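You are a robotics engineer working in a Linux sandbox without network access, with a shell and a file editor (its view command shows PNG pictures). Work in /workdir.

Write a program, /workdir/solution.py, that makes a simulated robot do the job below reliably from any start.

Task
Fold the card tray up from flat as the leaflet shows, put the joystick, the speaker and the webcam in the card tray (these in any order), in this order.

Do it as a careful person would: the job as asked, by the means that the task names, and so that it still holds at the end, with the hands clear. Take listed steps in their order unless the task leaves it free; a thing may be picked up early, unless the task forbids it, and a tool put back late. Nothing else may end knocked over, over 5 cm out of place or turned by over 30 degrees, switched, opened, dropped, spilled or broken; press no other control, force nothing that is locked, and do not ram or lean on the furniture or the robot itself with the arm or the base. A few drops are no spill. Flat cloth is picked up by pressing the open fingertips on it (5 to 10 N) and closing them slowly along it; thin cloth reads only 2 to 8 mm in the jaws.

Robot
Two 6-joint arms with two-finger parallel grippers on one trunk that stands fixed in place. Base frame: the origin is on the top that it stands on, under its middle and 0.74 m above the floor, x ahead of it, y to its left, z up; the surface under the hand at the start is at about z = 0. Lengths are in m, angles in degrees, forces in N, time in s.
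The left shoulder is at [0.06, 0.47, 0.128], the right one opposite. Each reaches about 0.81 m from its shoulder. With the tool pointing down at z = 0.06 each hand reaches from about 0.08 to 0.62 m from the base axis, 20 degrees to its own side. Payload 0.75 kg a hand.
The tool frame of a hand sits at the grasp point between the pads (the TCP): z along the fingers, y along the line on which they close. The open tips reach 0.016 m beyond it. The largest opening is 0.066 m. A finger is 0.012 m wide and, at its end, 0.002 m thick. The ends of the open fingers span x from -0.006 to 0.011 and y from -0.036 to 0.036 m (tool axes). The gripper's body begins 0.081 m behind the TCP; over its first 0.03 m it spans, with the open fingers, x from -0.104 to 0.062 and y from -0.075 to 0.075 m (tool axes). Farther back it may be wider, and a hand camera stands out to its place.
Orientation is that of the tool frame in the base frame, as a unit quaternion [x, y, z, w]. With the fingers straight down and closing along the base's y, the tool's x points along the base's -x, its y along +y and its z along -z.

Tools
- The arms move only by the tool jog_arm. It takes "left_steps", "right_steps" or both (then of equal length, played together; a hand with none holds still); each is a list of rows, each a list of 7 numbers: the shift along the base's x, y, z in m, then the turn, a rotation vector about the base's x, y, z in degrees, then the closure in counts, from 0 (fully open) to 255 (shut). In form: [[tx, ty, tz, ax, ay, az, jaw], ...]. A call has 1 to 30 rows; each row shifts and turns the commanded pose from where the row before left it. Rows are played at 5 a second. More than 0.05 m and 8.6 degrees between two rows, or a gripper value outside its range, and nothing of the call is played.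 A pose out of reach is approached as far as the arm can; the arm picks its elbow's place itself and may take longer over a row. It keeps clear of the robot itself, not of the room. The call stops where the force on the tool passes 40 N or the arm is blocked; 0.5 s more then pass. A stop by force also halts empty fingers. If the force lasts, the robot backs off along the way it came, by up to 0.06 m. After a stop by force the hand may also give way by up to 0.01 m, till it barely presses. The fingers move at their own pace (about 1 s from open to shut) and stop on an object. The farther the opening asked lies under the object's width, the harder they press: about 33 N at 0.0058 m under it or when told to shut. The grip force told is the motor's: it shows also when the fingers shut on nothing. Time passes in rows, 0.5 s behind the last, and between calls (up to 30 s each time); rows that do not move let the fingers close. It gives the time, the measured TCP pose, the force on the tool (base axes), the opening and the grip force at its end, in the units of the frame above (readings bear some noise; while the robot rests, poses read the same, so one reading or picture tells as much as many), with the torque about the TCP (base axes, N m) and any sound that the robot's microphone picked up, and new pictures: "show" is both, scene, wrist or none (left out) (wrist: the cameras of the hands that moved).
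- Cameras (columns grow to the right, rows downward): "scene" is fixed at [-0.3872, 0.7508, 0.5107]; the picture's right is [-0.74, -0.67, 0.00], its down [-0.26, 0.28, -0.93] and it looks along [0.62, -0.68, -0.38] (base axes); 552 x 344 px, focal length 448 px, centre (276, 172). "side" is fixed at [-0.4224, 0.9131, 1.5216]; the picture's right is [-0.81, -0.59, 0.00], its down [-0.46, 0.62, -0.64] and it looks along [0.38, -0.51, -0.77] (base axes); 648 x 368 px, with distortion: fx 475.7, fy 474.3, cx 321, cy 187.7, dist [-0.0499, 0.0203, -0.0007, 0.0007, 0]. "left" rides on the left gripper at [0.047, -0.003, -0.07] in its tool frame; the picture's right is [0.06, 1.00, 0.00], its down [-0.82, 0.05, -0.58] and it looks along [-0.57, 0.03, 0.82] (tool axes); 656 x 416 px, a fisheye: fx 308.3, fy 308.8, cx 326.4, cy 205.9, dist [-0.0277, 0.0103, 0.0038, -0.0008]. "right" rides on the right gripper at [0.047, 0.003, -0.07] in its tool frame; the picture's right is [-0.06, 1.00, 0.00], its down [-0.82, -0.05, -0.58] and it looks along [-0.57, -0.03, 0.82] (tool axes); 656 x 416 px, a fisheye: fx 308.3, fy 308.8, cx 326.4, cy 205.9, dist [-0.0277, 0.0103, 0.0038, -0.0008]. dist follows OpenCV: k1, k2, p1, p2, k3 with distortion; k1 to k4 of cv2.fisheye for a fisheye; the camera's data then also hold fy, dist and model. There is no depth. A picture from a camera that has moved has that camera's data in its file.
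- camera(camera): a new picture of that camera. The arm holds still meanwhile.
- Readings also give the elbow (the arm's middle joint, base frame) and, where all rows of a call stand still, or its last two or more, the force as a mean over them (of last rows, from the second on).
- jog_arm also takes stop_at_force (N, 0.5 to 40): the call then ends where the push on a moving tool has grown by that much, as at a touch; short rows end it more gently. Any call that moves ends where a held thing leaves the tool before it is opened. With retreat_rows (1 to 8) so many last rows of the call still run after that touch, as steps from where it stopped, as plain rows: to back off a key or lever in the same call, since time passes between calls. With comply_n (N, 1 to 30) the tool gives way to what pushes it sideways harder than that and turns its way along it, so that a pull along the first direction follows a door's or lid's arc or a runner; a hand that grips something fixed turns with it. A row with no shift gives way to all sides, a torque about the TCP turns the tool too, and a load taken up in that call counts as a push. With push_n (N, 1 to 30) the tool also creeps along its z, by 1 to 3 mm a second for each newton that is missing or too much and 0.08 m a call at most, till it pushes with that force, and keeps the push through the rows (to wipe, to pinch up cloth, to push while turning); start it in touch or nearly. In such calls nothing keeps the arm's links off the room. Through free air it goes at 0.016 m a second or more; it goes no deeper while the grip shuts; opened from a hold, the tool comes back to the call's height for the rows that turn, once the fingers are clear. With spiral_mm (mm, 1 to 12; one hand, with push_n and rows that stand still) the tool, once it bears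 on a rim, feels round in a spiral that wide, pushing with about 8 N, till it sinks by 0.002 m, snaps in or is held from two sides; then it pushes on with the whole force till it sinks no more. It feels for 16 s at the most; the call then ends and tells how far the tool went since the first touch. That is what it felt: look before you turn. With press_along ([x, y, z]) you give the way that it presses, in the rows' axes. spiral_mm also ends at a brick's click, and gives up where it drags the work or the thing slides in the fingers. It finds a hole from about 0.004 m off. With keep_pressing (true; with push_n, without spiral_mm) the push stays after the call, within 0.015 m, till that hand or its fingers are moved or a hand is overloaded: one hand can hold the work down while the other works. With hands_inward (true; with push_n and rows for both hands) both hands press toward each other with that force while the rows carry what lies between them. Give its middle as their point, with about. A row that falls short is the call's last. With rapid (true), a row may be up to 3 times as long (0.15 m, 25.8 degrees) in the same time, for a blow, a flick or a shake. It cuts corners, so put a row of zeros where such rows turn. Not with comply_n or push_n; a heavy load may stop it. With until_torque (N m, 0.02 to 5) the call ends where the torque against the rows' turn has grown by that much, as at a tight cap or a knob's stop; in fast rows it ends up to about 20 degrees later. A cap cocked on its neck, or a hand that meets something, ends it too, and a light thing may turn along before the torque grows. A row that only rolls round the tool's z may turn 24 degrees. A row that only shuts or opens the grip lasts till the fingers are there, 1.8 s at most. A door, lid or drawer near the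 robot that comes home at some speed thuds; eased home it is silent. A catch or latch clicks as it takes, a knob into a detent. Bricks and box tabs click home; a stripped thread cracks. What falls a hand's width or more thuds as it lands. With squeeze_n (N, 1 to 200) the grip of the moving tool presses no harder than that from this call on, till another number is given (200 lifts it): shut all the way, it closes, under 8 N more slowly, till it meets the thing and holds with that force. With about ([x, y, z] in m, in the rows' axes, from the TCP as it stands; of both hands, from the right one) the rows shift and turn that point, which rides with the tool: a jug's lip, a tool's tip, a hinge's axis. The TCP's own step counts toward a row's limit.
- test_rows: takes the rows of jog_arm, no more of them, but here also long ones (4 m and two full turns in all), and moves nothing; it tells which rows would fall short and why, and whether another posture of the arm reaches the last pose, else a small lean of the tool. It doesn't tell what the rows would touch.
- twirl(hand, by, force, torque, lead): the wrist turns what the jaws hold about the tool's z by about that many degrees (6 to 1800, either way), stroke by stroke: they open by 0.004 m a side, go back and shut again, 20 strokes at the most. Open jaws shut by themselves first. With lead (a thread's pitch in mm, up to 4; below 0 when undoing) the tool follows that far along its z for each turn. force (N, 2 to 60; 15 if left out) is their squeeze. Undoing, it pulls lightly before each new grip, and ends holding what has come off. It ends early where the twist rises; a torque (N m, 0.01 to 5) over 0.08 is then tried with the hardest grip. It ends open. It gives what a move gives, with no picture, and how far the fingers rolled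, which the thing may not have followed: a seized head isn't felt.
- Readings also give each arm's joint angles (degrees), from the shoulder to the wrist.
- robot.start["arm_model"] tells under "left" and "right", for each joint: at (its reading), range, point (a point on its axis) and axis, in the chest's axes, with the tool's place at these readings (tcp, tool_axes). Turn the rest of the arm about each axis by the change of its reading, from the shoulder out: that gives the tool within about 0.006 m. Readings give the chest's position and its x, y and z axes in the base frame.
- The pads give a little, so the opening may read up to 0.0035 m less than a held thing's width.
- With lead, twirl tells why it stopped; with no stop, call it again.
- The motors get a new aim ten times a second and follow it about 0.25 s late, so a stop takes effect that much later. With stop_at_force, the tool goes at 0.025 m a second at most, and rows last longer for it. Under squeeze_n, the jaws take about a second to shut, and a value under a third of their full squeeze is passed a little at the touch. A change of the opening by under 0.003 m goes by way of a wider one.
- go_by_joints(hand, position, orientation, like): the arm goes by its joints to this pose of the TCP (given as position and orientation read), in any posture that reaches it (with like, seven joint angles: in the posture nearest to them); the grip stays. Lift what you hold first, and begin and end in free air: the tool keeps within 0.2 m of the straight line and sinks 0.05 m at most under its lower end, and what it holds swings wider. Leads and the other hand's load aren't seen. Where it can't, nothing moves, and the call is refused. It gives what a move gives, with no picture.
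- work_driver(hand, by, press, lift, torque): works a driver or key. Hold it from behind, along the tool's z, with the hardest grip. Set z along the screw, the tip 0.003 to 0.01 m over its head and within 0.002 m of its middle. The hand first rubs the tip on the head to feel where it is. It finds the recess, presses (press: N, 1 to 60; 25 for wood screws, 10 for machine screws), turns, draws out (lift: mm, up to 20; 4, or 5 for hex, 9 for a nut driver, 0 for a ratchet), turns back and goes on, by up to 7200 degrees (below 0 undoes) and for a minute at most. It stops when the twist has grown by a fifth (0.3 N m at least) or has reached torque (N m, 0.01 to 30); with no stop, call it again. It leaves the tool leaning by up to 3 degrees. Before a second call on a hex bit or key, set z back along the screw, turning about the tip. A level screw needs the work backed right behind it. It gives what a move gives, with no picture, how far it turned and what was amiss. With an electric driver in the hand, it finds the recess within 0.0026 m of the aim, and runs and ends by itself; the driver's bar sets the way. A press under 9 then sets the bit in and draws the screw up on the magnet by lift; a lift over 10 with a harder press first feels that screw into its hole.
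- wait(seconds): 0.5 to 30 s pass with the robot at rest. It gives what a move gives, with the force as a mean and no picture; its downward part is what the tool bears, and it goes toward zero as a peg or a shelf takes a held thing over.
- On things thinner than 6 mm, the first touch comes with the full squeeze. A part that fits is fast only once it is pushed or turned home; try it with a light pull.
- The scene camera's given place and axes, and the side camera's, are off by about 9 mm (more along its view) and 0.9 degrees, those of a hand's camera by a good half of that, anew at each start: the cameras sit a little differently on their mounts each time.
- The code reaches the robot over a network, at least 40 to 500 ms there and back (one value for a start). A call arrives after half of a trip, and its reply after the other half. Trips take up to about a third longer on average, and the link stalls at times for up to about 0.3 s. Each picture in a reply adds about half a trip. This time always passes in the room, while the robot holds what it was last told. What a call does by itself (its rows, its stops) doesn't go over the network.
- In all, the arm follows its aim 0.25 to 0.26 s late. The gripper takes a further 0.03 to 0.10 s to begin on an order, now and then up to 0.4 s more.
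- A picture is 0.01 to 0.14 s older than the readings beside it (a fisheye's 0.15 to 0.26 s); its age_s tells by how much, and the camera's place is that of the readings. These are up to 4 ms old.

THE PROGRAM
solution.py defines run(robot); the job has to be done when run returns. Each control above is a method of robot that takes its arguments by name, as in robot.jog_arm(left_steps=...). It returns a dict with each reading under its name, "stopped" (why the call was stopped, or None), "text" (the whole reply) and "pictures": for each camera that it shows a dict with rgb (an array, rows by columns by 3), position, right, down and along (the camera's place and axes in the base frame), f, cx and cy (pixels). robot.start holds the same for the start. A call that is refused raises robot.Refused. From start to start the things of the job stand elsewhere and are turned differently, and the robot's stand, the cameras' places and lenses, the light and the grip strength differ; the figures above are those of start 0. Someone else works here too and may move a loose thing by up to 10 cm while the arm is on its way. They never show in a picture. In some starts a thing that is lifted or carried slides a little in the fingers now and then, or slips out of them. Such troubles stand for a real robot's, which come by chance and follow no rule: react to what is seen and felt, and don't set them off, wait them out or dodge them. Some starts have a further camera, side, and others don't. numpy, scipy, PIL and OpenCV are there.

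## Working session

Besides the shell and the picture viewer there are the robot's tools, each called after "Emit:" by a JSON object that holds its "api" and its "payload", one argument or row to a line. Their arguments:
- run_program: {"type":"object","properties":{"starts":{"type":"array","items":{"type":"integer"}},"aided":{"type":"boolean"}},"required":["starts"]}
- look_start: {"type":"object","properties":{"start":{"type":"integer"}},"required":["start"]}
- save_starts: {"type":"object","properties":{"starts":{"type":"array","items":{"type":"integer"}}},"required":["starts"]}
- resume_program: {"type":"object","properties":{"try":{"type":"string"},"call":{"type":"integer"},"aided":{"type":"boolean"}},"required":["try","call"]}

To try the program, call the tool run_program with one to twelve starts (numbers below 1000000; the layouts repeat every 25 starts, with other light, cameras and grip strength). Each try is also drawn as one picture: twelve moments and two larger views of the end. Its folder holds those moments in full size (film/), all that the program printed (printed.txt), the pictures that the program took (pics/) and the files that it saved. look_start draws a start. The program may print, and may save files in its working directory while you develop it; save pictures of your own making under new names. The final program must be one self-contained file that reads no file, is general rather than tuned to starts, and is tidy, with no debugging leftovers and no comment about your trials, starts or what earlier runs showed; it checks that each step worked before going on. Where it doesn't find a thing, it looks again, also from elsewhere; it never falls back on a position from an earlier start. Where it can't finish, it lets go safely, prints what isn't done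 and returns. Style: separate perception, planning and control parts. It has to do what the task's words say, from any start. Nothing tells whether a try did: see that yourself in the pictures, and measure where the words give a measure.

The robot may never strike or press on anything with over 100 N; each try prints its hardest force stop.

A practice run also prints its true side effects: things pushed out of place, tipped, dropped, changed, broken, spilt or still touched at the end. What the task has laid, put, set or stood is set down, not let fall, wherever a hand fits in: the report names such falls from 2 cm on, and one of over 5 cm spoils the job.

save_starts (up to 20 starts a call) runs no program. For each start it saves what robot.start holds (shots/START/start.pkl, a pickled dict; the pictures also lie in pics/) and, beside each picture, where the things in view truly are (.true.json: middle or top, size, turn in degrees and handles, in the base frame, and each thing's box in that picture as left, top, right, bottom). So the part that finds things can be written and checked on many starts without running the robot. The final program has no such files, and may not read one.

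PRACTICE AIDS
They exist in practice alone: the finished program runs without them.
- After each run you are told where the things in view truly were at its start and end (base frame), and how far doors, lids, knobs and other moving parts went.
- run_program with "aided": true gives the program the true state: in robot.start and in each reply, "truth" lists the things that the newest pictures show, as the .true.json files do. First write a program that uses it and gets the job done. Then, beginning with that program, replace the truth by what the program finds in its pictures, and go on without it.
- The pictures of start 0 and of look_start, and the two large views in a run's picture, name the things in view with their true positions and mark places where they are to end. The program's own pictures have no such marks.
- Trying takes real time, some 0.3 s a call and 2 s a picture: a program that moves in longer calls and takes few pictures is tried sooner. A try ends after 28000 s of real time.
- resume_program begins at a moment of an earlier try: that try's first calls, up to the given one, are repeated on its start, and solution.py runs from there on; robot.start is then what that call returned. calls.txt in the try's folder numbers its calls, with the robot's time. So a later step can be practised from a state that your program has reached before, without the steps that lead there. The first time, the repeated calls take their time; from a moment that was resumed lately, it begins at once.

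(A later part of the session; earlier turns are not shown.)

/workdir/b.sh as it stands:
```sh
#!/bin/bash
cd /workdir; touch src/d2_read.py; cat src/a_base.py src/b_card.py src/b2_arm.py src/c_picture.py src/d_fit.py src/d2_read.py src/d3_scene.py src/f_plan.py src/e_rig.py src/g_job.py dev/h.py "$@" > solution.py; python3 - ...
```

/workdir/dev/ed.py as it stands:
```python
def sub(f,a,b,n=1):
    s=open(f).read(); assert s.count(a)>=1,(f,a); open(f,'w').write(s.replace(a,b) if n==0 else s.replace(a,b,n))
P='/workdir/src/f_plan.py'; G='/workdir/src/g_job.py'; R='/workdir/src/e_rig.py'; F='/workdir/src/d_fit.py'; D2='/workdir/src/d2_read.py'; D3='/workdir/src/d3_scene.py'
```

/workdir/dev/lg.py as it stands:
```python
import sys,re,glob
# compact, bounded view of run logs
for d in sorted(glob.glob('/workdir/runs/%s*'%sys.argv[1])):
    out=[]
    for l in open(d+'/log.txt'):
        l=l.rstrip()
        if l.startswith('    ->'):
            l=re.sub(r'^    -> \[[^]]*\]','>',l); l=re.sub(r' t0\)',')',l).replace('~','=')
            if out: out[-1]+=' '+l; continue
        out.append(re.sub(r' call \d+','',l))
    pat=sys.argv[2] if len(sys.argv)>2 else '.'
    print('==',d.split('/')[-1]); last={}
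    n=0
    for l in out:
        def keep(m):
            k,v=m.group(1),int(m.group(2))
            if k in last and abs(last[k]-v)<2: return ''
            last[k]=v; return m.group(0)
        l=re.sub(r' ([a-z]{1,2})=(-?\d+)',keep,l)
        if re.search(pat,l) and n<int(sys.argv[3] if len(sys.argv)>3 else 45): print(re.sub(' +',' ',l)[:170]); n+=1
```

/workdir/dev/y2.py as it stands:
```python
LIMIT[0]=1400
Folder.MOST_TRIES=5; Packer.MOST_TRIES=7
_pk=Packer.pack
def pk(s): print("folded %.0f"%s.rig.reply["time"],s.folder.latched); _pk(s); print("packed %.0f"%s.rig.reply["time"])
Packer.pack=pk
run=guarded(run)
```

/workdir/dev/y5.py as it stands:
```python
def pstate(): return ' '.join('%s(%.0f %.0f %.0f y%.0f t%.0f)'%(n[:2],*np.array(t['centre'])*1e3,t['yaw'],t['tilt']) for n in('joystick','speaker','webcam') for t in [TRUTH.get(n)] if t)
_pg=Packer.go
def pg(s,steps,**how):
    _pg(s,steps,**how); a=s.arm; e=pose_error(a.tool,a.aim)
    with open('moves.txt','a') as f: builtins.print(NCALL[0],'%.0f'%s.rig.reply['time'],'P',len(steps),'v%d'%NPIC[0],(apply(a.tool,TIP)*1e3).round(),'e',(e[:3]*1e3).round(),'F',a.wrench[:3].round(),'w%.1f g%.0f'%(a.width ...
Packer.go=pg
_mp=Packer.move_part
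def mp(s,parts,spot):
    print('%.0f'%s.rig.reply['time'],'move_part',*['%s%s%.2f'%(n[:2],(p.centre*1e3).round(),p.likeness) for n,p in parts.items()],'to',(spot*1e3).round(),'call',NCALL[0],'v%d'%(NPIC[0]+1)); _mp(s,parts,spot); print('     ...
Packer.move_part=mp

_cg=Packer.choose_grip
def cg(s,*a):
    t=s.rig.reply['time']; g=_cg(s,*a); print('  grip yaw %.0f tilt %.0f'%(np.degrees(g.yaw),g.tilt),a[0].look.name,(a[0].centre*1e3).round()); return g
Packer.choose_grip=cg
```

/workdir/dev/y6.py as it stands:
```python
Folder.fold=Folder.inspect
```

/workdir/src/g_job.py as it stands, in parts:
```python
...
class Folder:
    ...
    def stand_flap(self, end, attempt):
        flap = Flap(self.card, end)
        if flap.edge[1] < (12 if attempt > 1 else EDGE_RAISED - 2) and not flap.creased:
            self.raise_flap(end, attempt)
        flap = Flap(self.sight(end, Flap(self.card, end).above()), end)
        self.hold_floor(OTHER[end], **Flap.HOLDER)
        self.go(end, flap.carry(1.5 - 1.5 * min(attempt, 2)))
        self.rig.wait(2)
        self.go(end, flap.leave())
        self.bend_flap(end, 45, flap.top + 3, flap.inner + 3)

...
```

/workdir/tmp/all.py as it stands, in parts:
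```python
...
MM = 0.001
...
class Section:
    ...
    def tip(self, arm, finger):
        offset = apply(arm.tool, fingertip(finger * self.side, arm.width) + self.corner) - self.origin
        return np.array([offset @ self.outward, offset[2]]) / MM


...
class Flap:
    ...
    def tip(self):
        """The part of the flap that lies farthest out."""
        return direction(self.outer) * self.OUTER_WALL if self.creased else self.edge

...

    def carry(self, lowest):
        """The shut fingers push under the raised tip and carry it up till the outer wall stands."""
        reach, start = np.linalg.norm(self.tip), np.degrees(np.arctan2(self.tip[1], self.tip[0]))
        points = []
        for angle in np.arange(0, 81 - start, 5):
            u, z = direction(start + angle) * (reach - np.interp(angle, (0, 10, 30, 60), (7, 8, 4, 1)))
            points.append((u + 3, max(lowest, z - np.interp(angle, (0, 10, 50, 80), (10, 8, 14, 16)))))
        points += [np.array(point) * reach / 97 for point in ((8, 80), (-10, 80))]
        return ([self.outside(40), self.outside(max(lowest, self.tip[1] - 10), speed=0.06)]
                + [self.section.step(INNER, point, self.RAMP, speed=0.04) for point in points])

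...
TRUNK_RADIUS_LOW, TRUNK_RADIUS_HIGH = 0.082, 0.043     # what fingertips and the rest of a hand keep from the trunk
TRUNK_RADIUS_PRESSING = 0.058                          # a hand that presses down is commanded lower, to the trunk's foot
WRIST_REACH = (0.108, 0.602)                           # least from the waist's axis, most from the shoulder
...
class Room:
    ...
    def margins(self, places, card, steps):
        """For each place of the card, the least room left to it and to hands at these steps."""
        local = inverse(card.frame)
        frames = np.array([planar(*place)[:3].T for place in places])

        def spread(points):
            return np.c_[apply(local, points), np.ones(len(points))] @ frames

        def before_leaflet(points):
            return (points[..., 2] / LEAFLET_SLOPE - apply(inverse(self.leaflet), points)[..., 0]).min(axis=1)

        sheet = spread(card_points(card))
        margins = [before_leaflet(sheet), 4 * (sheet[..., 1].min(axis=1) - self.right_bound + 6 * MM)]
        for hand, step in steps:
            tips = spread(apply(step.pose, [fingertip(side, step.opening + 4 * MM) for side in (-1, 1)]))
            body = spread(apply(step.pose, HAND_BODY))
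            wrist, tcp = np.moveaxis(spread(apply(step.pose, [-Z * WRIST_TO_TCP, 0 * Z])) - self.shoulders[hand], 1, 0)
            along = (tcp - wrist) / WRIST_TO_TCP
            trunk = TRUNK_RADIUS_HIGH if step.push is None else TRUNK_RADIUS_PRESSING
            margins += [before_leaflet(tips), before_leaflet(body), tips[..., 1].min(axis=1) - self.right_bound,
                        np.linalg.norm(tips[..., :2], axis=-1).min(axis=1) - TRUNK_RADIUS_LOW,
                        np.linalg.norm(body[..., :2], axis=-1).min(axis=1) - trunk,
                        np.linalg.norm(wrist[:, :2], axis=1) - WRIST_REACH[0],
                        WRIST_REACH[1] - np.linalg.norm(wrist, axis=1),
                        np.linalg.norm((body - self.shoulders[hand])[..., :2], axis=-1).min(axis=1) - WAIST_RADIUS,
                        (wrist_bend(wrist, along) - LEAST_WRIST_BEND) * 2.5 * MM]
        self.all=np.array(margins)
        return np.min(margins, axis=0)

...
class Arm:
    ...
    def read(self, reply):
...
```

```bash
cd /workdir && cat > tmp/e.py <<'E'
exec(open('/workdir/dev/ed.py').read())
sub(P,"TRUNK_RADIUS_PRESSING = 0.058 ","TRUNK_RADIUS_PRESSING = 0.06  ")
sub(P,"margins = [before_leaflet(sheet), 4 *","margins = [before_leaflet(sheet) + 4 * MM, 4 *")
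sub(P,"""    def carry(self, lowest):
        \"\"\"The shut fingers push under the raised tip and carry it up till the outer wall stands.\"\"\"
""","""    def carry(self, deeper):
        \"\"\"The shut fingers push under the raised tip and carry it up till the outer wall stands.\"\"\"
        lowest = 0.4 * min(self.tip[1], 15) - deeper
""")
sub(G,"flap.carry(1.5 - 1.5 * min(attempt, 2))","flap.carry(min(attempt, 3))")
E
python3 tmp/e.py; ./b.sh dev/y1.py dev/y5.py dev/y6.py dev/y2.py
```

```text
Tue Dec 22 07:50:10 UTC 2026
```

Emit:
{"api": "run_program", "payload": {
  "starts": [25,26,37,40,48,50,51,62,65,73],
  "aided": true
}}

```text
start 25: the program ran to its end; ended at 159 s after 60 calls; force stops 0; side effects: none; picture: runs/047_start25/film.png
truly, at the start (base frame, m): card tray middle [0.133, 0.041, 0.001], turned -94.0 degrees; joystick middle [0.126, -0.238, 0.02], turned -110.0 degrees; card tray inside top [0.137, 0.041, 0.002], turned -94.0 degrees; speaker middle [0.186, -0.26, 0.014], turned -110.0 degrees; webcam middle [0.25, -0.283, 0.018], turned -110.0 degrees; purple plug middle [0.536, 0.501, 0.007], turned 90.0 degrees; purple plug middle [0.536, 0.559, 0.007], turned 90.0 degrees; yellow plug middle [0.538, 0.617, 0.007], turned 90.0 degrees; kit parts tray middle [0.182, -0.258, 0.006], turned -110.0 degrees; yellow plug middle [0.538, 0.675, 0.007], turned 90.0 degrees; purple lead middle [0.648, 0.53, 0.003]; white plug middle [0.536, 0.733, 0.007], turned 90.0 degrees; yellow lead middle [0.648, 0.646, 0.003]; wiring chart middle [0.286, 0.82, 0.133], turned 90.0 degrees; folding leaflet middle [0.412, 0.075, 0.133], turned -95.0 degrees; white plug middle [0.536, 0.791, 0.007], turned 90.0 degrees
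truly, at the end (base frame, m): card tray middle [0.141, 0.036, 0.001], turned -91.0 degrees; joystick middle [0.144, 0.036, 0.018], turned -90.0 degrees; card tray inside top [0.145, 0.036, 0.002], turned -91.0 degrees; speaker middle [0.138, -0.014, 0.012], turned -113.0 degrees; webcam middle [0.142, 0.089, 0.016], turned -90.0 degrees; kit parts tray middle [0.182, -0.258, 0.006], turned -110.0 degrees; card tray left inner wall middle [0.146, 0.207, 0.001], turned to -0.0 degrees (shut 90.0, open 0.0); card tray left wall top middle [0.145, 0.181, 0.001], turned to -0.0 degrees (shut 90.0, open 0.0); card tray left outer wall middle [0.144, 0.156, 0.001], turned to 0.2 degrees (shut 90.0, open 0.0); card tray left back ear middle [0.232, 0.156, 0.001], turned to 0.0 degrees (shut 90.0, open 0.0); card tray right inner wall middle [0.137, -0.135, 0.001], turned to -0.0 degrees (shut 90.0, open 0.0); card tray right wall top middle [0.137, -0.109, 0.001], turned to -0.0 degrees (shut 90.0, open 0.0); card tray left front ear middle [0.056, 0.161, 0.001], turned to 0.0 degrees (shut 90.0, open 0.0); card tray right back ear middle [0.226, -0.089, 0.001], turned to 0.1 degrees (shut 90.0, open 0.0); card tray right outer wall middle [0.138, -0.083, 0.001], turned to 0.1 degrees (shut 90.0, open 0.0); card tray right front ear middle [0.05, -0.084, 0.001], turned to 0.1 degrees (shut 90.0, open 0.0)
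truly, parts that move: card tray left inner wall turns from 90 (shut) to 0 (open) degrees: 0 at the start, 0 to 0 on the way, -0 at the end; card tray left wall top turns from 90 (shut) to 0 (open) degrees: 0 at the start, 0 to 0 on the way, -0 at the end; card tray left outer wall turns from 90 (shut) to 0 (open) degrees: 0 at the start, 0 to 0.2 on the way, 0.2 at the end; card tray left back ear turns from 90 (shut) to 0 (open) degrees: 0 at the start, 0 to 0 on the way, 0 at the end; card tray left front ear turns from 90 (shut) to 0 (open) degrees: 0 at the start, 0 to 0 on the way, 0 at the end; card tray right inner wall turns from 90 (shut) to 0 (open) degrees: 0 at the start, 0 to 0 on the way, -0 at the end; card tray right wall top turns from 90 (shut) to 0 (open) degrees: 0 at the start, 0 to 0 on the way, -0 at the end; card tray right back ear turns from 90 (shut) to 0 (open) degrees: 0 at the start, 0 to 0.1 on the way, 0.1 at the end

start 26: the program ran to its end; ended at 123 s after 51 calls; force stops 0; side effects: none; picture: runs/047_start26/film.png
truly, at the start (base frame, m): card tray middle [0.155, 0.028, 0.001], turned -76.0 degrees; joystick middle [0.313, -0.294, 0.02], turned 64.0 degrees; card tray inside top [0.159, 0.029, 0.002], turned -76.0 degrees; speaker middle [0.255, -0.266, 0.014], turned 64.0 degrees; webcam middle [0.194, -0.236, 0.018], turned 64.0 degrees; purple plug middle [0.536, 0.501, 0.007], turned 90.0 degrees; purple plug middle [0.536, 0.559, 0.007], turned 90.0 degrees; yellow plug middle [0.538, 0.617, 0.007], turned 90.0 degrees; kit parts tray middle [0.259, -0.268, 0.006], turned 64.0 degrees; yellow plug middle [0.538, 0.675, 0.007], turned 90.0 degrees; purple lead middle [0.648, 0.53,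 0.003]; white plug middle [0.536, 0.733, 0.007], turned 90.0 degrees; yellow lead middle [0.648, 0.646, 0.003]; wiring chart middle [0.286, 0.82, 0.133], turned 90.0 degrees; folding leaflet middle [0.41, 0.097, 0.133], turned -93.0 degrees; white plug middle [0.536, 0.791, 0.007], turned 90.0 degrees
truly, at the end (base frame, m): card tray middle [0.155, 0.028, 0.001], turned -76.0 degrees; joystick middle [0.14, 0.079, 0.018], turned 107.0 degrees; card tray inside top [0.159, 0.029, 0.002], turned -76.0 degrees; speaker middle [0.166, -0.022, 0.012], turned 77.0 degrees; webcam middle [0.153, 0.027, 0.016], turned 105.0 degrees; card tray left inner wall middle [0.114, 0.194, 0.001], turned to -0.0 degrees (shut 90.0, open 0.0); card tray left wall top middle [0.12, 0.169, 0.001], turned to -0.0 degrees (shut 90.0, open 0.0); card tray left back ear middle [0.211, 0.168, 0.001], turned to 0.0 degrees (shut 90.0, open 0.0); card tray left outer wall middle [0.126, 0.144, 0.001], turned to 0.0 degrees (shut 90.0, open 0.0); kit parts tray middle [0.259, -0.268, 0.006], turned 64.0 degrees; card tray right inner wall middle [0.195, -0.138, 0.001], turned to -0.0 degrees (shut 90.0, open 0.0); card tray right wall top middle [0.189, -0.113, 0.001], turned to -0.0 degrees (shut 90.0, open 0.0); card tray right front ear middle [0.098, -0.112, 0.001], turned to 0.0 degrees (shut 90.0, open 0.0); card tray left front ear middle [0.04, 0.126, 0.001], turned to 0.0 degrees (shut 90.0, open 0.0); card tray right outer wall middle [0.183, -0.088, 0.001], turned to 0.0 degrees (shut 90.0, open 0.0); card tray back wall middle [0.242, 0.049, 0.001], turned to 0.0 degrees (shut 90.0, open 0.0)
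truly, parts that move: card tray left inner wall turns from 90 (shut) to 0 (open) degrees: 0 at the start, 0 to 0 on the way, -0 at the end; card tray left wall top turns from 90 (shut) to 0 (open) degrees: 0 at the start, 0 to 0 on the way, -0 at the end; card tray left back ear turns from 90 (shut) to 0 (open) degrees: 0 at the start, 0 to 0 on the way, 0 at the end; card tray left outer wall turns from 90 (shut) to 0 (open) degrees: 0 at the start, 0 to 0 on the way, 0 at the end; card tray right inner wall turns from 90 (shut) to 0 (open) degrees: 0 at the start, 0 to 0 on the way, -0 at the end; card tray right wall top turns from 90 (shut) to 0 (open) degrees: 0 at the start, 0 to 0 on the way, -0 at the end; card tray right front ear turns from 90 (shut) to 0 (open) degrees: 0 at the start, 0 to 0 on the way, 0 at the end; card tray right outer wall turns from 90 (shut) to 0 (open) degrees: 0 at the start, 0 to 0 on the way, 0 at the end

start 37: the program ran to its end; ended at 165 s after 62 calls; force stops 0; side effects: none; picture: runs/047_start37/film.png
truly, at the start (base frame, m): card tray middle [0.182, 0.06, 0.001], turned -87.0 degrees; joystick middle [0.115, -0.256, 0.02], turned -65.0 degrees; card tray inside top [0.186, 0.06, 0.002], turned -87.0 degrees; speaker middle [0.173, -0.229, 0.014], turned -65.0 degrees; webcam middle [0.234, -0.2, 0.018], turned -65.0 degrees; card tray right back ear middle [0.277, -0.057, 0.001], turned to 0.0 degrees (shut 90.0, open 0.0); card tray back wall middle [0.271, 0.065, 0.001], turned to 0.0 degrees (shut 90.0, open 0.0); folding leaflet middle [0.422, 0.121, 0.133], turned -92.0 degrees; card tray right outer wall middle [0.188, -0.059, 0.001], turned to 0.0 degrees (shut 90.0, open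 0.0); card tray right wall top middle [0.19, -0.085, 0.001], turned to 0.0 degrees (shut 90.0, open 0.0); card tray right inner wall middle [0.191, -0.111, 0.001], turned to 0.0 degrees (shut 90.0, open 0.0); card tray left back ear middle [0.263, 0.187, 0.001], turned to 0.0 degrees (shut 90.0, open 0.0); card tray right front ear middle [0.101, -0.067, 0.001], turned to 0.0 degrees (shut 90.0, open 0.0); card tray front wall middle [0.092, 0.055, 0.001], turned to 0.0 degrees (shut 90.0, open 0.0); card tray left outer wall middle [0.175, 0.179, 0.001], turned to 0.0 degrees (shut 90.0, open 0.0); card tray left wall top middle [0.174, 0.205, 0.001], turned to 0.0 degrees (shut 90.0, open 0.0)
truly, at the end (base frame, m): card tray middle [0.116, 0.053, 0.001], turned -87.0 degrees; joystick middle [0.115, -0.001, 0.018], turned -84.0 degrees; card tray inside top [0.12, 0.053, 0.002], turned -87.0 degrees; speaker middle [0.114, 0.054, 0.012], turned -62.0 degrees; webcam middle [0.114, 0.102, 0.016], turned -89.0 degrees; kit parts tray middle [0.169, -0.231, 0.006], turned -65.0 degrees; card tray left inner wall middle [0.106, 0.223, 0.001], turned to 0.0 degrees (shut 90.0, open 0.0); card tray left wall top middle [0.107, 0.198, 0.001], turned to 0.0 degrees (shut 90.0, open 0.0); card tray left back ear middle [0.197, 0.18, 0.001], turned to 0.0 degrees (shut 90.0, open 0.0); card tray left outer wall middle [0.109, 0.172, 0.001], turned to 0.1 degrees (shut 90.0, open 0.0); card tray right inner wall middle [0.126, -0.118, 0.001], turned to -0.0 degrees (shut 90.0, open 0.0); card tray right wall top middle [0.125, -0.092, 0.001], turned to -0.0 degrees (shut 90.0, open 0.0); card tray left front ear middle [0.021, 0.17, 0.001], turned to 0.1 degrees (shut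 90.0, open 0.0); card tray right outer wall middle [0.123, -0.066, 0.001], turned to 0.2 degrees (shut 90.0, open 0.0); card tray right back ear middle [0.211, -0.064, 0.001], turned to 0.2 degrees (shut 90.0, open 0.0); card tray back wall middle [0.205, 0.058, 0.001], turned to 0.4 degrees (shut 90.0, open 0.0)
truly, parts that move: card tray right back ear turns from 90 (shut) to 0 (open) degrees: 0 at the start, 0 to 0.2 on the way, 0.2 at the end; card tray back wall turns from 90 (shut) to 0 (open) degrees: 0 at the start, 0 to 0.4 on the way, 0.4 at the end; card tray right outer wall turns from 90 (shut) to 0 (open) degrees: 0 at the start, 0 to 0.2 on the way, 0.2 at the end; card tray right wall top turns from 90 (shut) to 0 (open) degrees: 0 at the start, 0 to 0 on the way, -0 at the end; card tray right inner wall turns from 90 (shut) to 0 (open) degrees: 0 at the start, 0 to 0 on the way, -0 at the end; card tray left back ear turns from 90 (shut) to 0 (open) degrees: 0 at the start, 0 to 0 on the way, 0 at the end; card tray right front ear turns from 90 (shut) to 0 (open) degrees: 0 at the start, 0 to 0.3 on the way, 0.3 at the end; card tray front wall turns from 90 (shut) to 0 (open) degrees: 0 at the start, 0 to 0.2 on the way, 0.2 at the end

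start 40: the program ran to its end; ended at 137 s after 53 calls; force stops 0; side effects: none; picture: runs/047_start40/film.png
truly, at the start (base frame, m): card tray middle [0.137, -0.043, 0.001], turned -93.0 degrees; joystick middle [0.287, -0.361, 0.02], turned 87.0 degrees; card tray inside top [0.141, -0.043, 0.002], turned -93.0 degrees; speaker middle [0.223, -0.357, 0.014], turned 87.0 degrees; webcam middle [0.155, -0.353, 0.018], turned 87.0 degrees; kit parts tray middle [0.227, -0.357, 0.006], turned 87.0 degrees; purple plug middle [0.536, 0.459, 0.007], turned 90.0 degrees; yellow plug middle [0.538, 0.517, 0.007], turned 90.0 degrees; purple plug middle [0.536, 0.401, 0.007], turned 90.0 degrees; yellow plug middle [0.538, 0.575, 0.007], turned 90.0 degrees; wiring chart middle [0.286, 0.72, 0.133], turned 90.0 degrees; folding leaflet middle [0.414, -0.068, 0.133], turned -89.0 degrees; card tray right back ear middle [0.217, -0.17, 0.001], turned to 0.0 degrees (shut 90.0, open 0.0); purple lead middle [0.648, 0.43, 0.003]; yellow lead middle [0.648, 0.546, 0.003]; card tray right inner wall middle [0.127, -0.213, 0.001], turned to 0.0 degrees (shut 90.0, open 0.0)
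truly, at the end (base frame, m): card tray middle [0.136, -0.043, 0.001], turned -93.0 degrees; joystick middle [0.137, 0.007, 0.018], turned 92.0 degrees; card tray inside top [0.14, -0.043, 0.002], turned -93.0 degrees; speaker middle [0.129, -0.095, 0.012], turned 85.0 degrees; webcam middle [0.136, -0.046, 0.016], turned 92.0 degrees; card tray right inner wall middle [0.126, -0.213, 0.001], turned to -0.0 degrees (shut 90.0, open 0.0); card tray right wall top middle [0.128, -0.188, 0.001], turned to -0.0 degrees (shut 90.0, open 0.0); card tray right outer wall middle [0.129, -0.162, 0.001], turned to 0.1 degrees (shut 90.0, open 0.0); card tray right back ear middle [0.217, -0.171, 0.001], turned to 0.1 degrees (shut 90.0, open 0.0); card tray left inner wall middle [0.146, 0.127, 0.001], turned to -0.0 degrees (shut 90.0, open 0.0); card tray left wall top middle [0.145, 0.102, 0.001], turned to -0.0 degrees (shut 90.0, open 0.0); kit parts tray middle [0.227, -0.357, 0.006], turned 87.0 degrees; card tray right front ear middle [0.041, -0.16, 0.001], turned to 0.1 degrees (shut 90.0, open 0.0); card tray left outer wall middle [0.143, 0.076, 0.001], turned to 0.1 degrees (shut 90.0, open 0.0); card tray left back ear middle [0.231, 0.074, 0.001], turned to 0.0 degrees (shut 90.0, open 0.0); card tray left front ear middle [0.056, 0.084, 0.001], turned to 0.1 degrees (shut 90.0, open 0.0)
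truly, parts that move: card tray right back ear turns from 90 (shut) to 0 (open) degrees: 0 at the start, 0 to 0.1 on the way, 0.1 at the end; card tray right inner wall turns from 90 (shut) to 0 (open) degrees: 0 at the start, 0 to 0 on the way, -0 at the end; card tray right wall top turns from 90 (shut) to 0 (open) degrees: 0 at the start, 0 to 0 on the way, -0 at the end; card tray right outer wall turns from 90 (shut) to 0 (open) degrees: 0 at the start, 0 to 0.1 on the way, 0.1 at the end; card tray left inner wall turns from 90 (shut) to 0 (open) degrees: 0 at the start, 0 to 0 on the way, -0 at the end; card tray right front ear turns from 90 (shut) to 0 (open) degrees: 0 at the start, 0 to 0.1 on the way, 0.1 at the end; card tray left wall top turns from 90 (shut) to 0 (open) degrees: 0 at the start, 0 to 0 on the way, -0 at the end; card tray left outer wall turns from 90 (shut) to 0 (open) degrees: 0 at the start, 0 to 0.1 on the way, 0.1 at the end

start 48: the program ran to its end; ended at 172 s after 65 calls; force stops 0; side effects: none; picture: runs/047_start48/film.png
truly, at the start (base frame, m): card tray middle [0.138, 0.02, 0.001], turned -93.0 degrees; joystick middle [0.285, -0.293, 0.02], turned 121.0 degrees; card tray inside top [0.142, 0.019, 0.002], turned -93.0 degrees; speaker middle [0.23, -0.326, 0.014], turned 121.0 degrees; webcam middle [0.172, -0.361, 0.018], turned 121.0 degrees; purple plug middle [0.536, 0.451, 0.007], turned 90.0 degrees; purple plug middle [0.536, 0.509, 0.007], turned 90.0 degrees; yellow plug middle [0.538, 0.567, 0.007], turned 90.0 degrees; yellow plug middle [0.538, 0.625, 0.007], turned 90.0 degrees; kit parts tray middle [0.234, -0.324, 0.006], turned 121.0 degrees; white plug middle [0.536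, 0.683, 0.007], turned 90.0 degrees; purple lead middle [0.648, 0.48, 0.003]; wiring chart middle [0.286, 0.77, 0.133], turned 90.0 degrees; yellow lead middle [0.648, 0.596, 0.003]; white plug middle [0.536, 0.741, 0.007], turned 90.0 degrees; white lead middle [0.647, 0.712, 0.003]
truly, at the end (base frame, m): card tray middle [0.138, 0.019, 0.001], turned -93.0 degrees; joystick middle [0.132, -0.033, 0.018], turned 88.0 degrees; card tray inside top [0.142, 0.019, 0.002], turned -93.0 degrees; speaker middle [0.14, 0.071, 0.012], turned 118.0 degrees; webcam middle [0.139, 0.019, 0.016], turned 177.0 degrees; card tray left inner wall middle [0.147, 0.19, 0.001], turned to -0.0 degrees (shut 90.0, open 0.0); card tray left wall top middle [0.145, 0.165, 0.001], turned to -0.0 degrees (shut 90.0, open 0.0); card tray right inner wall middle [0.129, -0.151, 0.001], turned to -0.0 degrees (shut 90.0, open 0.0); card tray left outer wall middle [0.144, 0.139, 0.001], turned to 0.0 degrees (shut 90.0, open 0.0); card tray right wall top middle [0.13, -0.126, 0.001], turned to -0.0 degrees (shut 90.0, open 0.0); kit parts tray middle [0.234, -0.324, 0.006], turned 121.0 degrees; card tray left back ear middle [0.232, 0.137, 0.001], turned to 0.0 degrees (shut 90.0, open 0.0); card tray left front ear middle [0.056, 0.146, 0.001], turned to 0.0 degrees (shut 90.0, open 0.0); card tray right outer wall middle [0.131, -0.1, 0.001], turned to 0.1 degrees (shut 90.0, open 0.0); card tray right back ear middle [0.219, -0.108, 0.001], turned to 0.1 degrees (shut 90.0, open 0.0); card tray right front ear middle [0.043, -0.098, 0.001], turned to 0.1 degrees (shut 90.0, open 0.0)
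truly, parts that move: card tray left inner wall turns from 90 (shut) to 0 (open) degrees: 0 at the start, 0 to 0 on the way, -0 at the end; card tray left wall top turns from 90 (shut) to 0 (open) degrees: 0 at the start, 0 to 0 on the way, -0 at the end; card tray right inner wall turns from 90 (shut) to 0 (open) degrees: 0 at the start, 0 to 0 on the way, -0 at the end; card tray left outer wall turns from 90 (shut) to 0 (open) degrees: 0 at the start, 0 to 0 on the way, 0 at the end; card tray right wall top turns from 90 (shut) to 0 (open) degrees: 0 at the start, 0 to 0 on the way, -0 at the end; card tray left back ear turns from 90 (shut) to 0 (open) degrees: 0 at the start, 0 to 0 on the way, 0 at the end; card tray left front ear turns from 90 (shut) to 0 (open) degrees: 0 at the start, 0 to 0 on the way, 0 at the end; card tray right outer wall turns from 90 (shut) to 0 (open) degrees: 0 at the start, 0 to 0.1 on the way, 0.1 at the end

start 50: the program ran to its end; ended at 144 s after 56 calls; force stops 0; side effects: none; picture: runs/047_start50/film.png
truly, at the start (base frame, m): card tray middle [0.133, 0.041, 0.001], turned -94.0 degrees; joystick middle [0.126, -0.238, 0.02], turned -110.0 degrees; card tray inside top [0.137, 0.041, 0.002], turned -94.0 degrees; speaker middle [0.186, -0.26, 0.014], turned -110.0 degrees; webcam middle [0.25, -0.283, 0.018], turned -110.0 degrees; purple plug middle [0.536, 0.501, 0.007], turned 90.0 degrees; purple plug middle [0.536, 0.559, 0.007], turned 90.0 degrees; kit parts tray middle [0.182, -0.258, 0.006], turned -110.0 degrees; yellow plug middle [0.538, 0.617, 0.007], turned 90.0 degrees; yellow plug middle [0.538, 0.675, 0.007], turned 90.0 degrees; purple lead middle [0.648, 0.53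, 0.003]; yellow lead middle [0.648, 0.646, 0.003]; wiring chart middle [0.286, 0.82, 0.133], turned 90.0 degrees; card tray right back ear middle [0.212, -0.087, 0.001], turned to 0.0 degrees (shut 90.0, open 0.0); card tray right inner wall middle [0.121, -0.129, 0.001], turned to 0.0 degrees (shut 90.0, open 0.0); card tray right wall top middle [0.123, -0.104, 0.001], turned to 0.0 degrees (shut 90.0, open 0.0)
truly, at the end (base frame, m): card tray middle [0.144, 0.035, 0.001], turned -91.0 degrees; joystick middle [0.141, -0.015, 0.018], turned -89.0 degrees; card tray inside top [0.148, 0.035, 0.002], turned -91.0 degrees; speaker middle [0.142, 0.037, 0.012], turned -112.0 degrees; webcam middle [0.144, 0.087, 0.016], turned -90.0 degrees; kit parts tray middle [0.182, -0.258, 0.006], turned -110.0 degrees; card tray left inner wall middle [0.147, 0.206, 0.001], turned to -0.0 degrees (shut 90.0, open 0.0); card tray left wall top middle [0.147, 0.18, 0.001], turned to -0.0 degrees (shut 90.0, open 0.0); card tray left outer wall middle [0.146, 0.155, 0.001], turned to 0.2 degrees (shut 90.0, open 0.0); card tray right inner wall middle [0.14, -0.135, 0.001], turned to -0.0 degrees (shut 90.0, open 0.0); card tray left back ear middle [0.234, 0.156, 0.001], turned to 0.0 degrees (shut 90.0, open 0.0); card tray right wall top middle [0.141, -0.11, 0.001], turned to -0.0 degrees (shut 90.0, open 0.0); card tray left front ear middle [0.058, 0.159, 0.001], turned to 0.1 degrees (shut 90.0, open 0.0); card tray right outer wall middle [0.141, -0.084, 0.001], turned to 0.1 degrees (shut 90.0, open 0.0); card tray right back ear middle [0.229, -0.089, 0.001], turned to 0.3 degrees (shut 90.0, open 0.0); card tray right front ear middle [0.053, -0.085, 0.001], turned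 to 0.1 degrees (shut 90.0, open 0.0)
truly, parts that move: card tray right back ear turns from 90 (shut) to 0 (open) degrees: 0 at the start, 0 to 0.3 on the way, 0.3 at the end; card tray right inner wall turns from 90 (shut) to 0 (open) degrees: 0 at the start, 0 to 0 on the way, -0 at the end; card tray right wall top turns from 90 (shut) to 0 (open) degrees: 0 at the start, 0 to 0 on the way, -0 at the end; card tray left inner wall turns from 90 (shut) to 0 (open) degrees: 0 at the start, 0 to 0 on the way, -0 at the end; card tray left wall top turns from 90 (shut) to 0 (open) degrees: 0 at the start, 0 to 0 on the way, -0 at the end; card tray left outer wall turns from 90 (shut) to 0 (open) degrees: 0 at the start, 0 to 0.3 on the way, 0.2 at the end; card tray left back ear turns from 90 (shut) to 0 (open) degrees: 0 at the start, 0 to 0.1 on the way, 0 at the end; card tray left front ear turns from 90 (shut) to 0 (open) degrees: 0 at the start, 0 to 0.1 on the way, 0.1 at the end

start 51: the program ran to its end; ended at 112 s after 50 calls; force stops 0; side effects: none; picture: runs/047_start51/film.png
truly, at the start (base frame, m): card tray middle [0.155, 0.028, 0.001], turned -76.0 degrees; joystick middle [0.313, -0.294, 0.02], turned 64.0 degrees; card tray inside top [0.159, 0.029, 0.002], turned -76.0 degrees; speaker middle [0.255, -0.266, 0.014], turned 64.0 degrees; webcam middle [0.194, -0.236, 0.018], turned 64.0 degrees; folding leaflet middle [0.41, 0.097, 0.133], turned -93.0 degrees; card tray right back ear middle [0.269, -0.07, 0.001], turned to 0.0 degrees (shut 90.0, open 0.0); card tray back wall middle [0.242, 0.05, 0.001], turned to 0.0 degrees (shut 90.0, open 0.0); card tray right outer wall middle [0.183, -0.088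, 0.001], turned to 0.0 degrees (shut 90.0, open 0.0); card tray right wall top middle [0.189, -0.113, 0.001], turned to 0.0 degrees (shut 90.0, open 0.0); card tray right inner wall middle [0.195, -0.137, 0.001], turned to 0.0 degrees (shut 90.0, open 0.0); card tray left back ear middle [0.211, 0.168, 0.001], turned to 0.0 degrees (shut 90.0, open 0.0); card tray right front ear middle [0.098, -0.111, 0.001], turned to 0.0 degrees (shut 90.0, open 0.0); card tray front wall middle [0.068, 0.007, 0.001], turned to 0.0 degrees (shut 90.0, open 0.0); card tray left outer wall middle [0.126, 0.144, 0.001], turned to 0.0 degrees (shut 90.0, open 0.0); card tray left wall top middle [0.12, 0.17, 0.001], turned to 0.0 degrees (shut 90.0, open 0.0)
truly, at the end (base frame, m): card tray middle [0.155, 0.028, 0.001], turned -76.0 degrees; joystick middle [0.14, 0.079, 0.018], turned 106.0 degrees; card tray inside top [0.158, 0.029, 0.002], turned -76.0 degrees; speaker middle [0.165, -0.022, 0.012], turned 77.0 degrees; webcam middle [0.154, 0.023, 0.016], turned 95.0 degrees; card tray left inner wall middle [0.114, 0.194, 0.001], turned to -0.0 degrees (shut 90.0, open 0.0); card tray left wall top middle [0.12, 0.169, 0.001], turned to -0.0 degrees (shut 90.0, open 0.0); card tray left back ear middle [0.211, 0.168, 0.001], turned to 0.0 degrees (shut 90.0, open 0.0); card tray left outer wall middle [0.126, 0.144, 0.001], turned to 0.0 degrees (shut 90.0, open 0.0); kit parts tray middle [0.259, -0.268, 0.006], turned 64.0 degrees; card tray right inner wall middle [0.195, -0.138, 0.001], turned to -0.0 degrees (shut 90.0, open 0.0); card tray right wall top middle [0.189, -0.113, 0.001], turned to -0.0 degrees (shut 90.0, open 0.0); card tray right front ear middle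 [0.098, -0.112, 0.001], turned to 0.0 degrees (shut 90.0, open 0.0); card tray right outer wall middle [0.183, -0.088, 0.001], turned to 0.0 degrees (shut 90.0, open 0.0); card tray left front ear middle [0.04, 0.126, 0.001], turned to 0.0 degrees (shut 90.0, open 0.0); card tray right back ear middle [0.269, -0.07, 0.001], turned to 0.0 degrees (shut 90.0, open 0.0)
truly, parts that move: card tray right back ear turns from 90 (shut) to 0 (open) degrees: 0 at the start, 0 to 0 on the way, 0 at the end; card tray back wall turns from 90 (shut) to 0 (open) degrees: 0 at the start, 0 to 0 on the way, 0 at the end; card tray right outer wall turns from 90 (shut) to 0 (open) degrees: 0 at the start, 0 to 0 on the way, 0 at the end; card tray right wall top turns from 90 (shut) to 0 (open) degrees: 0 at the start, 0 to 0 on the way, -0 at the end; card tray right inner wall turns from 90 (shut) to 0 (open) degrees: 0 at the start, 0 to 0 on the way, -0 at the end; card tray left back ear turns from 90 (shut) to 0 (open) degrees: 0 at the start, 0 to 0 on the way, 0 at the end; card tray right front ear turns from 90 (shut) to 0 (open) degrees: 0 at the start, 0 to 0 on the way, 0 at the end; card tray front wall turns from 90 (shut) to 0 (open) degrees: 0 at the start, 0 to 0 on the way, 0 at the end

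start 62: the program ran to its end; ended at 145 s after 60 calls; force stops 0; side effects: none; picture: runs/047_start62/film.png
truly, at the start (base frame, m): card tray middle [0.182, 0.06, 0.001], turned -87.0 degrees; joystick middle [0.115, -0.256, 0.02], turned -65.0 degrees; card tray inside top [0.186, 0.06, 0.002], turned -87.0 degrees; speaker middle [0.173, -0.229, 0.014], turned -65.0 degrees; webcam middle [0.234, -0.2, 0.018], turned -65.0 degrees; card tray right back ear middle [0.277, -0.057, 0.001], turned to 0.0 degrees (shut 90.0, open 0.0); card tray back wall middle [0.271, 0.065, 0.001], turned to 0.0 degrees (shut 90.0, open 0.0); folding leaflet middle [0.422, 0.121, 0.133], turned -92.0 degrees; card tray right outer wall middle [0.188, -0.059, 0.001], turned to 0.0 degrees (shut 90.0, open 0.0); card tray right wall top middle [0.19, -0.085, 0.001], turned to 0.0 degrees (shut 90.0, open 0.0); card tray right inner wall middle [0.191, -0.111, 0.001], turned to 0.0 degrees (shut 90.0, open 0.0); card tray right front ear middle [0.101, -0.067, 0.001], turned to 0.0 degrees (shut 90.0, open 0.0); card tray left back ear middle [0.263, 0.187, 0.001], turned to 0.0 degrees (shut 90.0, open 0.0); card tray front wall middle [0.092, 0.055, 0.001], turned to 0.0 degrees (shut 90.0, open 0.0); card tray left outer wall middle [0.175, 0.179, 0.001], turned to 0.0 degrees (shut 90.0, open 0.0); kit parts tray middle [0.169, -0.231, 0.006], turned -65.0 degrees
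truly, at the end (base frame, m): card tray middle [0.116, 0.052, 0.001], turned -86.0 degrees; joystick middle [0.117, -0.001, 0.018], turned -85.0 degrees; card tray inside top [0.12, 0.052, 0.002], turned -86.0 degrees; speaker middle [0.117, 0.052, 0.012], turned -61.0 degrees; webcam middle [0.11, 0.102, 0.016], turned -97.0 degrees; kit parts tray middle [0.169, -0.23, 0.006], turned -65.0 degrees; card tray left inner wall middle [0.105, 0.223, 0.001], turned to 0.0 degrees (shut 90.0, open 0.0); card tray left wall top middle [0.107, 0.197, 0.001], turned to 0.0 degrees (shut 90.0, open 0.0); card tray left back ear middle [0.196, 0.18, 0.001], turned to 0.1 degrees (shut 90.0, open 0.0); card tray left outer wall middle [0.108, 0.171, 0.001], turned to 0.1 degrees (shut 90.0, open 0.0); card tray right inner wall middle [0.127, -0.118, 0.001], turned to -0.0 degrees (shut 90.0, open 0.0); card tray right wall top middle [0.125, -0.093, 0.001], turned to -0.0 degrees (shut 90.0, open 0.0); card tray left front ear middle [0.02, 0.169, 0.001], turned to 0.1 degrees (shut 90.0, open 0.0); card tray right outer wall middle [0.123, -0.067, 0.001], turned to 0.1 degrees (shut 90.0, open 0.0); card tray right back ear middle [0.212, -0.064, 0.001], turned to 0.3 degrees (shut 90.0, open 0.0); card tray back wall middle [0.205, 0.058, 0.001], turned to 0.3 degrees (shut 90.0, open 0.0)
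truly, parts that move: card tray right back ear turns from 90 (shut) to 0 (open) degrees: 0 at the start, 0 to 0.3 on the way, 0.3 at the end; card tray back wall turns from 90 (shut) to 0 (open) degrees: 0 at the start, 0 to 0.3 on the way, 0.3 at the end; card tray right outer wall turns from 90 (shut) to 0 (open) degrees: 0 at the start, 0 to 0.2 on the way, 0.1 at the end; card tray right wall top turns from 90 (shut) to 0 (open) degrees: 0 at the start, 0 to 0 on the way, -0 at the end; card tray right inner wall turns from 90 (shut) to 0 (open) degrees: 0 at the start, 0 to 0 on the way, -0 at the end; card tray right front ear turns from 90 (shut) to 0 (open) degrees: 0 at the start, 0 to 0.3 on the way, 0.3 at the end; card tray left back ear turns from 90 (shut) to 0 (open) degrees: 0 at the start, 0 to 0.1 on the way, 0.1 at the end; card tray front wall turns from 90 (shut) to 0 (open) degrees: 0 at the start, 0 to 0.3 on the way, 0.3 at the end

start 65: the program ran to its end; ended at 122 s after 51 calls; force stops 0; side effects: none; picture: runs/047_start65/film.png
truly, at the start (base frame, m): card tray middle [0.137, -0.043, 0.001], turned -93.0 degrees; joystick middle [0.287, -0.361, 0.02], turned 87.0 degrees; card tray inside top [0.141, -0.043, 0.002], turned -93.0 degrees; speaker middle [0.223, -0.357, 0.014], turned 87.0 degrees; webcam middle [0.155, -0.353, 0.018], turned 87.0 degrees; kit parts tray middle [0.227, -0.357, 0.006], turned 87.0 degrees; purple plug middle [0.536, 0.459, 0.007], turned 90.0 degrees; yellow plug middle [0.538, 0.517, 0.007], turned 90.0 degrees; purple plug middle [0.536, 0.401, 0.007], turned 90.0 degrees; yellow plug middle [0.538, 0.575, 0.007], turned 90.0 degrees; wiring chart middle [0.286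, 0.72, 0.133], turned 90.0 degrees; white plug middle [0.536, 0.633, 0.007], turned 90.0 degrees; card tray right back ear middle [0.217, -0.17, 0.001], turned to 0.0 degrees (shut 90.0, open 0.0); card tray right inner wall middle [0.127, -0.213, 0.001], turned to 0.0 degrees (shut 90.0, open 0.0); card tray right wall top middle [0.128, -0.188, 0.001], turned to 0.0 degrees (shut 90.0, open 0.0); purple lead middle [0.648, 0.43, 0.003]
truly, at the end (base frame, m): card tray middle [0.136, -0.043, 0.001], turned -93.0 degrees; joystick middle [0.139, 0.009, 0.018], turned 91.0 degrees; card tray inside top [0.14, -0.043, 0.002], turned -93.0 degrees; speaker middle [0.131, -0.094, 0.012], turned 85.0 degrees; webcam middle [0.134, -0.044, 0.016], turned 92.0 degrees; card tray right inner wall middle [0.126, -0.214, 0.001], turned to -0.0 degrees (shut 90.0, open 0.0); card tray right wall top middle [0.127, -0.188, 0.001], turned to -0.0 degrees (shut 90.0, open 0.0); card tray right outer wall middle [0.129, -0.163, 0.001], turned to 0.1 degrees (shut 90.0, open 0.0); card tray right back ear middle [0.216, -0.171, 0.001], turned to 0.1 degrees (shut 90.0, open 0.0); card tray left inner wall middle [0.145, 0.127, 0.001], turned to -0.0 degrees (shut 90.0, open 0.0); kit parts tray middle [0.227, -0.357, 0.006], turned 87.0 degrees; card tray left wall top middle [0.144, 0.102, 0.001], turned to -0.0 degrees (shut 90.0, open 0.0); card tray right front ear middle [0.04, -0.16, 0.001], turned to 0.1 degrees (shut 90.0, open 0.0); card tray left outer wall middle [0.142, 0.076, 0.001], turned to 0.1 degrees (shut 90.0, open 0.0); card tray left back ear middle [0.231, 0.074, 0.001], turned to 0.1 degrees (shut 90.0, open 0.0); card tray left front ear middle [0.055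, 0.084, 0.001], turned to 0.1 degrees (shut 90.0, open 0.0)
truly, parts that move: card tray right back ear turns from 90 (shut) to 0 (open) degrees: 0 at the start, 0 to 0.1 on the way, 0.1 at the end; card tray right inner wall turns from 90 (shut) to 0 (open) degrees: 0 at the start, 0 to 0 on the way, -0 at the end; card tray right wall top turns from 90 (shut) to 0 (open) degrees: 0 at the start, 0 to 0 on the way, -0 at the end; card tray right outer wall turns from 90 (shut) to 0 (open) degrees: 0 at the start, 0 to 0.1 on the way, 0.1 at the end; card tray left inner wall turns from 90 (shut) to 0 (open) degrees: 0 at the start, 0 to 0 on the way, -0 at the end; card tray right front ear turns from 90 (shut) to 0 (open) degrees: 0 at the start, 0 to 0.1 on the way, 0.1 at the end; card tray left wall top turns from 90 (shut) to 0 (open) degrees: 0 at the start, 0 to 0 on the way, -0 at the end; card tray left outer wall turns from 90 (shut) to 0 (open) degrees: 0 at the start, 0 to 0.1 on the way, 0.1 at the end

start 73: the program ran to its end; ended at 124 s after 51 calls; force stops 0; side effects: none; picture: runs/047_start73/film.png
truly, at the start (base frame, m): card tray middle [0.138, 0.02, 0.001], turned -93.0 degrees; joystick middle [0.285, -0.293, 0.02], turned 121.0 degrees; card tray inside top [0.142, 0.019, 0.002], turned -93.0 degrees; speaker middle [0.23, -0.326, 0.014], turned 121.0 degrees; webcam middle [0.172, -0.361, 0.018], turned 121.0 degrees; purple plug middle [0.536, 0.451, 0.007], turned 90.0 degrees; purple plug middle [0.536, 0.509, 0.007], turned 90.0 degrees; yellow plug middle [0.538, 0.567, 0.007], turned 90.0 degrees; kit parts tray middle [0.234, -0.324, 0.006], turned 121.0 degrees; wiring chart middle [0.286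, 0.77, 0.133], turned 90.0 degrees; white plug middle [0.536, 0.683, 0.007], turned 90.0 degrees; purple lead middle [0.648, 0.48, 0.003]; yellow lead middle [0.648, 0.596, 0.003]; white plug middle [0.536, 0.741, 0.007], turned 90.0 degrees; white lead middle [0.647, 0.712, 0.003]
truly, at the end (base frame, m): card tray middle [0.138, 0.019, 0.001], turned -93.0 degrees; joystick middle [0.14, 0.068, 0.018], turned 87.0 degrees; card tray inside top [0.142, 0.019, 0.002], turned -93.0 degrees; speaker middle [0.134, -0.033, 0.012], turned 118.0 degrees; webcam middle [0.133, 0.015, 0.016], turned 177.0 degrees; card tray left inner wall middle [0.147, 0.189, 0.001], turned to -0.0 degrees (shut 90.0, open 0.0); card tray left wall top middle [0.146, 0.164, 0.001], turned to -0.0 degrees (shut 90.0, open 0.0); card tray right inner wall middle [0.129, -0.151, 0.001], turned to -0.0 degrees (shut 90.0, open 0.0); card tray left outer wall middle [0.145, 0.138, 0.001], turned to 0.0 degrees (shut 90.0, open 0.0); card tray right wall top middle [0.13, -0.126, 0.001], turned to -0.0 degrees (shut 90.0, open 0.0); kit parts tray middle [0.233, -0.325, 0.006], turned 121.0 degrees; card tray left back ear middle [0.233, 0.137, 0.001], turned to 0.0 degrees (shut 90.0, open 0.0); card tray left front ear middle [0.057, 0.146, 0.001], turned to 0.0 degrees (shut 90.0, open 0.0); card tray right outer wall middle [0.132, -0.1, 0.001], turned to 0.0 degrees (shut 90.0, open 0.0); card tray right back ear middle [0.22, -0.108, 0.001], turned to 0.0 degrees (shut 90.0, open 0.0); card tray right front ear middle [0.044, -0.099, 0.001], turned to 0.0 degrees (shut 90.0, open 0.0)
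truly, parts that move: card tray left inner wall turns from 90 (shut) to 0 (open) degrees: 0 at the start, 0 to 0 on the way, -0 at the end; card tray left wall top turns from 90 (shut) to 0 (open) degrees: 0 at the start, 0 to 0 on the way, -0 at the end; card tray right inner wall turns from 90 (shut) to 0 (open) degrees: 0 at the start, 0 to 0 on the way, -0 at the end; card tray left outer wall turns from 90 (shut) to 0 (open) degrees: 0 at the start, 0 to 0 on the way, 0 at the end; card tray right wall top turns from 90 (shut) to 0 (open) degrees: 0 at the start, 0 to 0 on the way, -0 at the end; card tray left back ear turns from 90 (shut) to 0 (open) degrees: 0 at the start, 0 to 0 on the way, 0 at the end; card tray left front ear turns from 90 (shut) to 0 (open) degrees: 0 at the start, 0 to 0 on the way, 0 at the end; card tray right outer wall turns from 90 (shut) to 0 (open) degrees: 0 at the start, 0 to 0 on the way, 0 at the end
```

```bash
cd /workdir; python3 dev/lg.py 047 '>>|packing|Not done|packed|Error|looking' 16 | cut -c1-150; grep -c move_part runs/047*/log.txt | tr '\n' ' '
```

```text
== 047_start25
packed 154
== 047_start26
packed 119
== 047_start37
packing: a pose is out of reach > (116 53 1 y3)
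packed 160
== 047_start40
packed 133
== 047_start48
packing: the joystick is not where it was > (138 20 1 y-3)
packed 168
== 047_start50
packed 139
== 047_start51
packed 108
== 047_start62
packing: a pose is out of reach > (116 53 1 y4)
packed 141
== 047_start65
packed 118
== 047_start73
packed 120
runs/047_start25/log.txt:3 runs/047_start26/log.txt:3 runs/047_start37/log.txt:3 runs/047_start40/log.txt:3 runs/047_start48/log.txt:4 runs/047_start50/log.txt:3 runs/047_start51/log.txt:3 runs/047_start62/log.txt:3 runs/047_start65/log.txt:3 runs/047_start73/log.txt:3 
```

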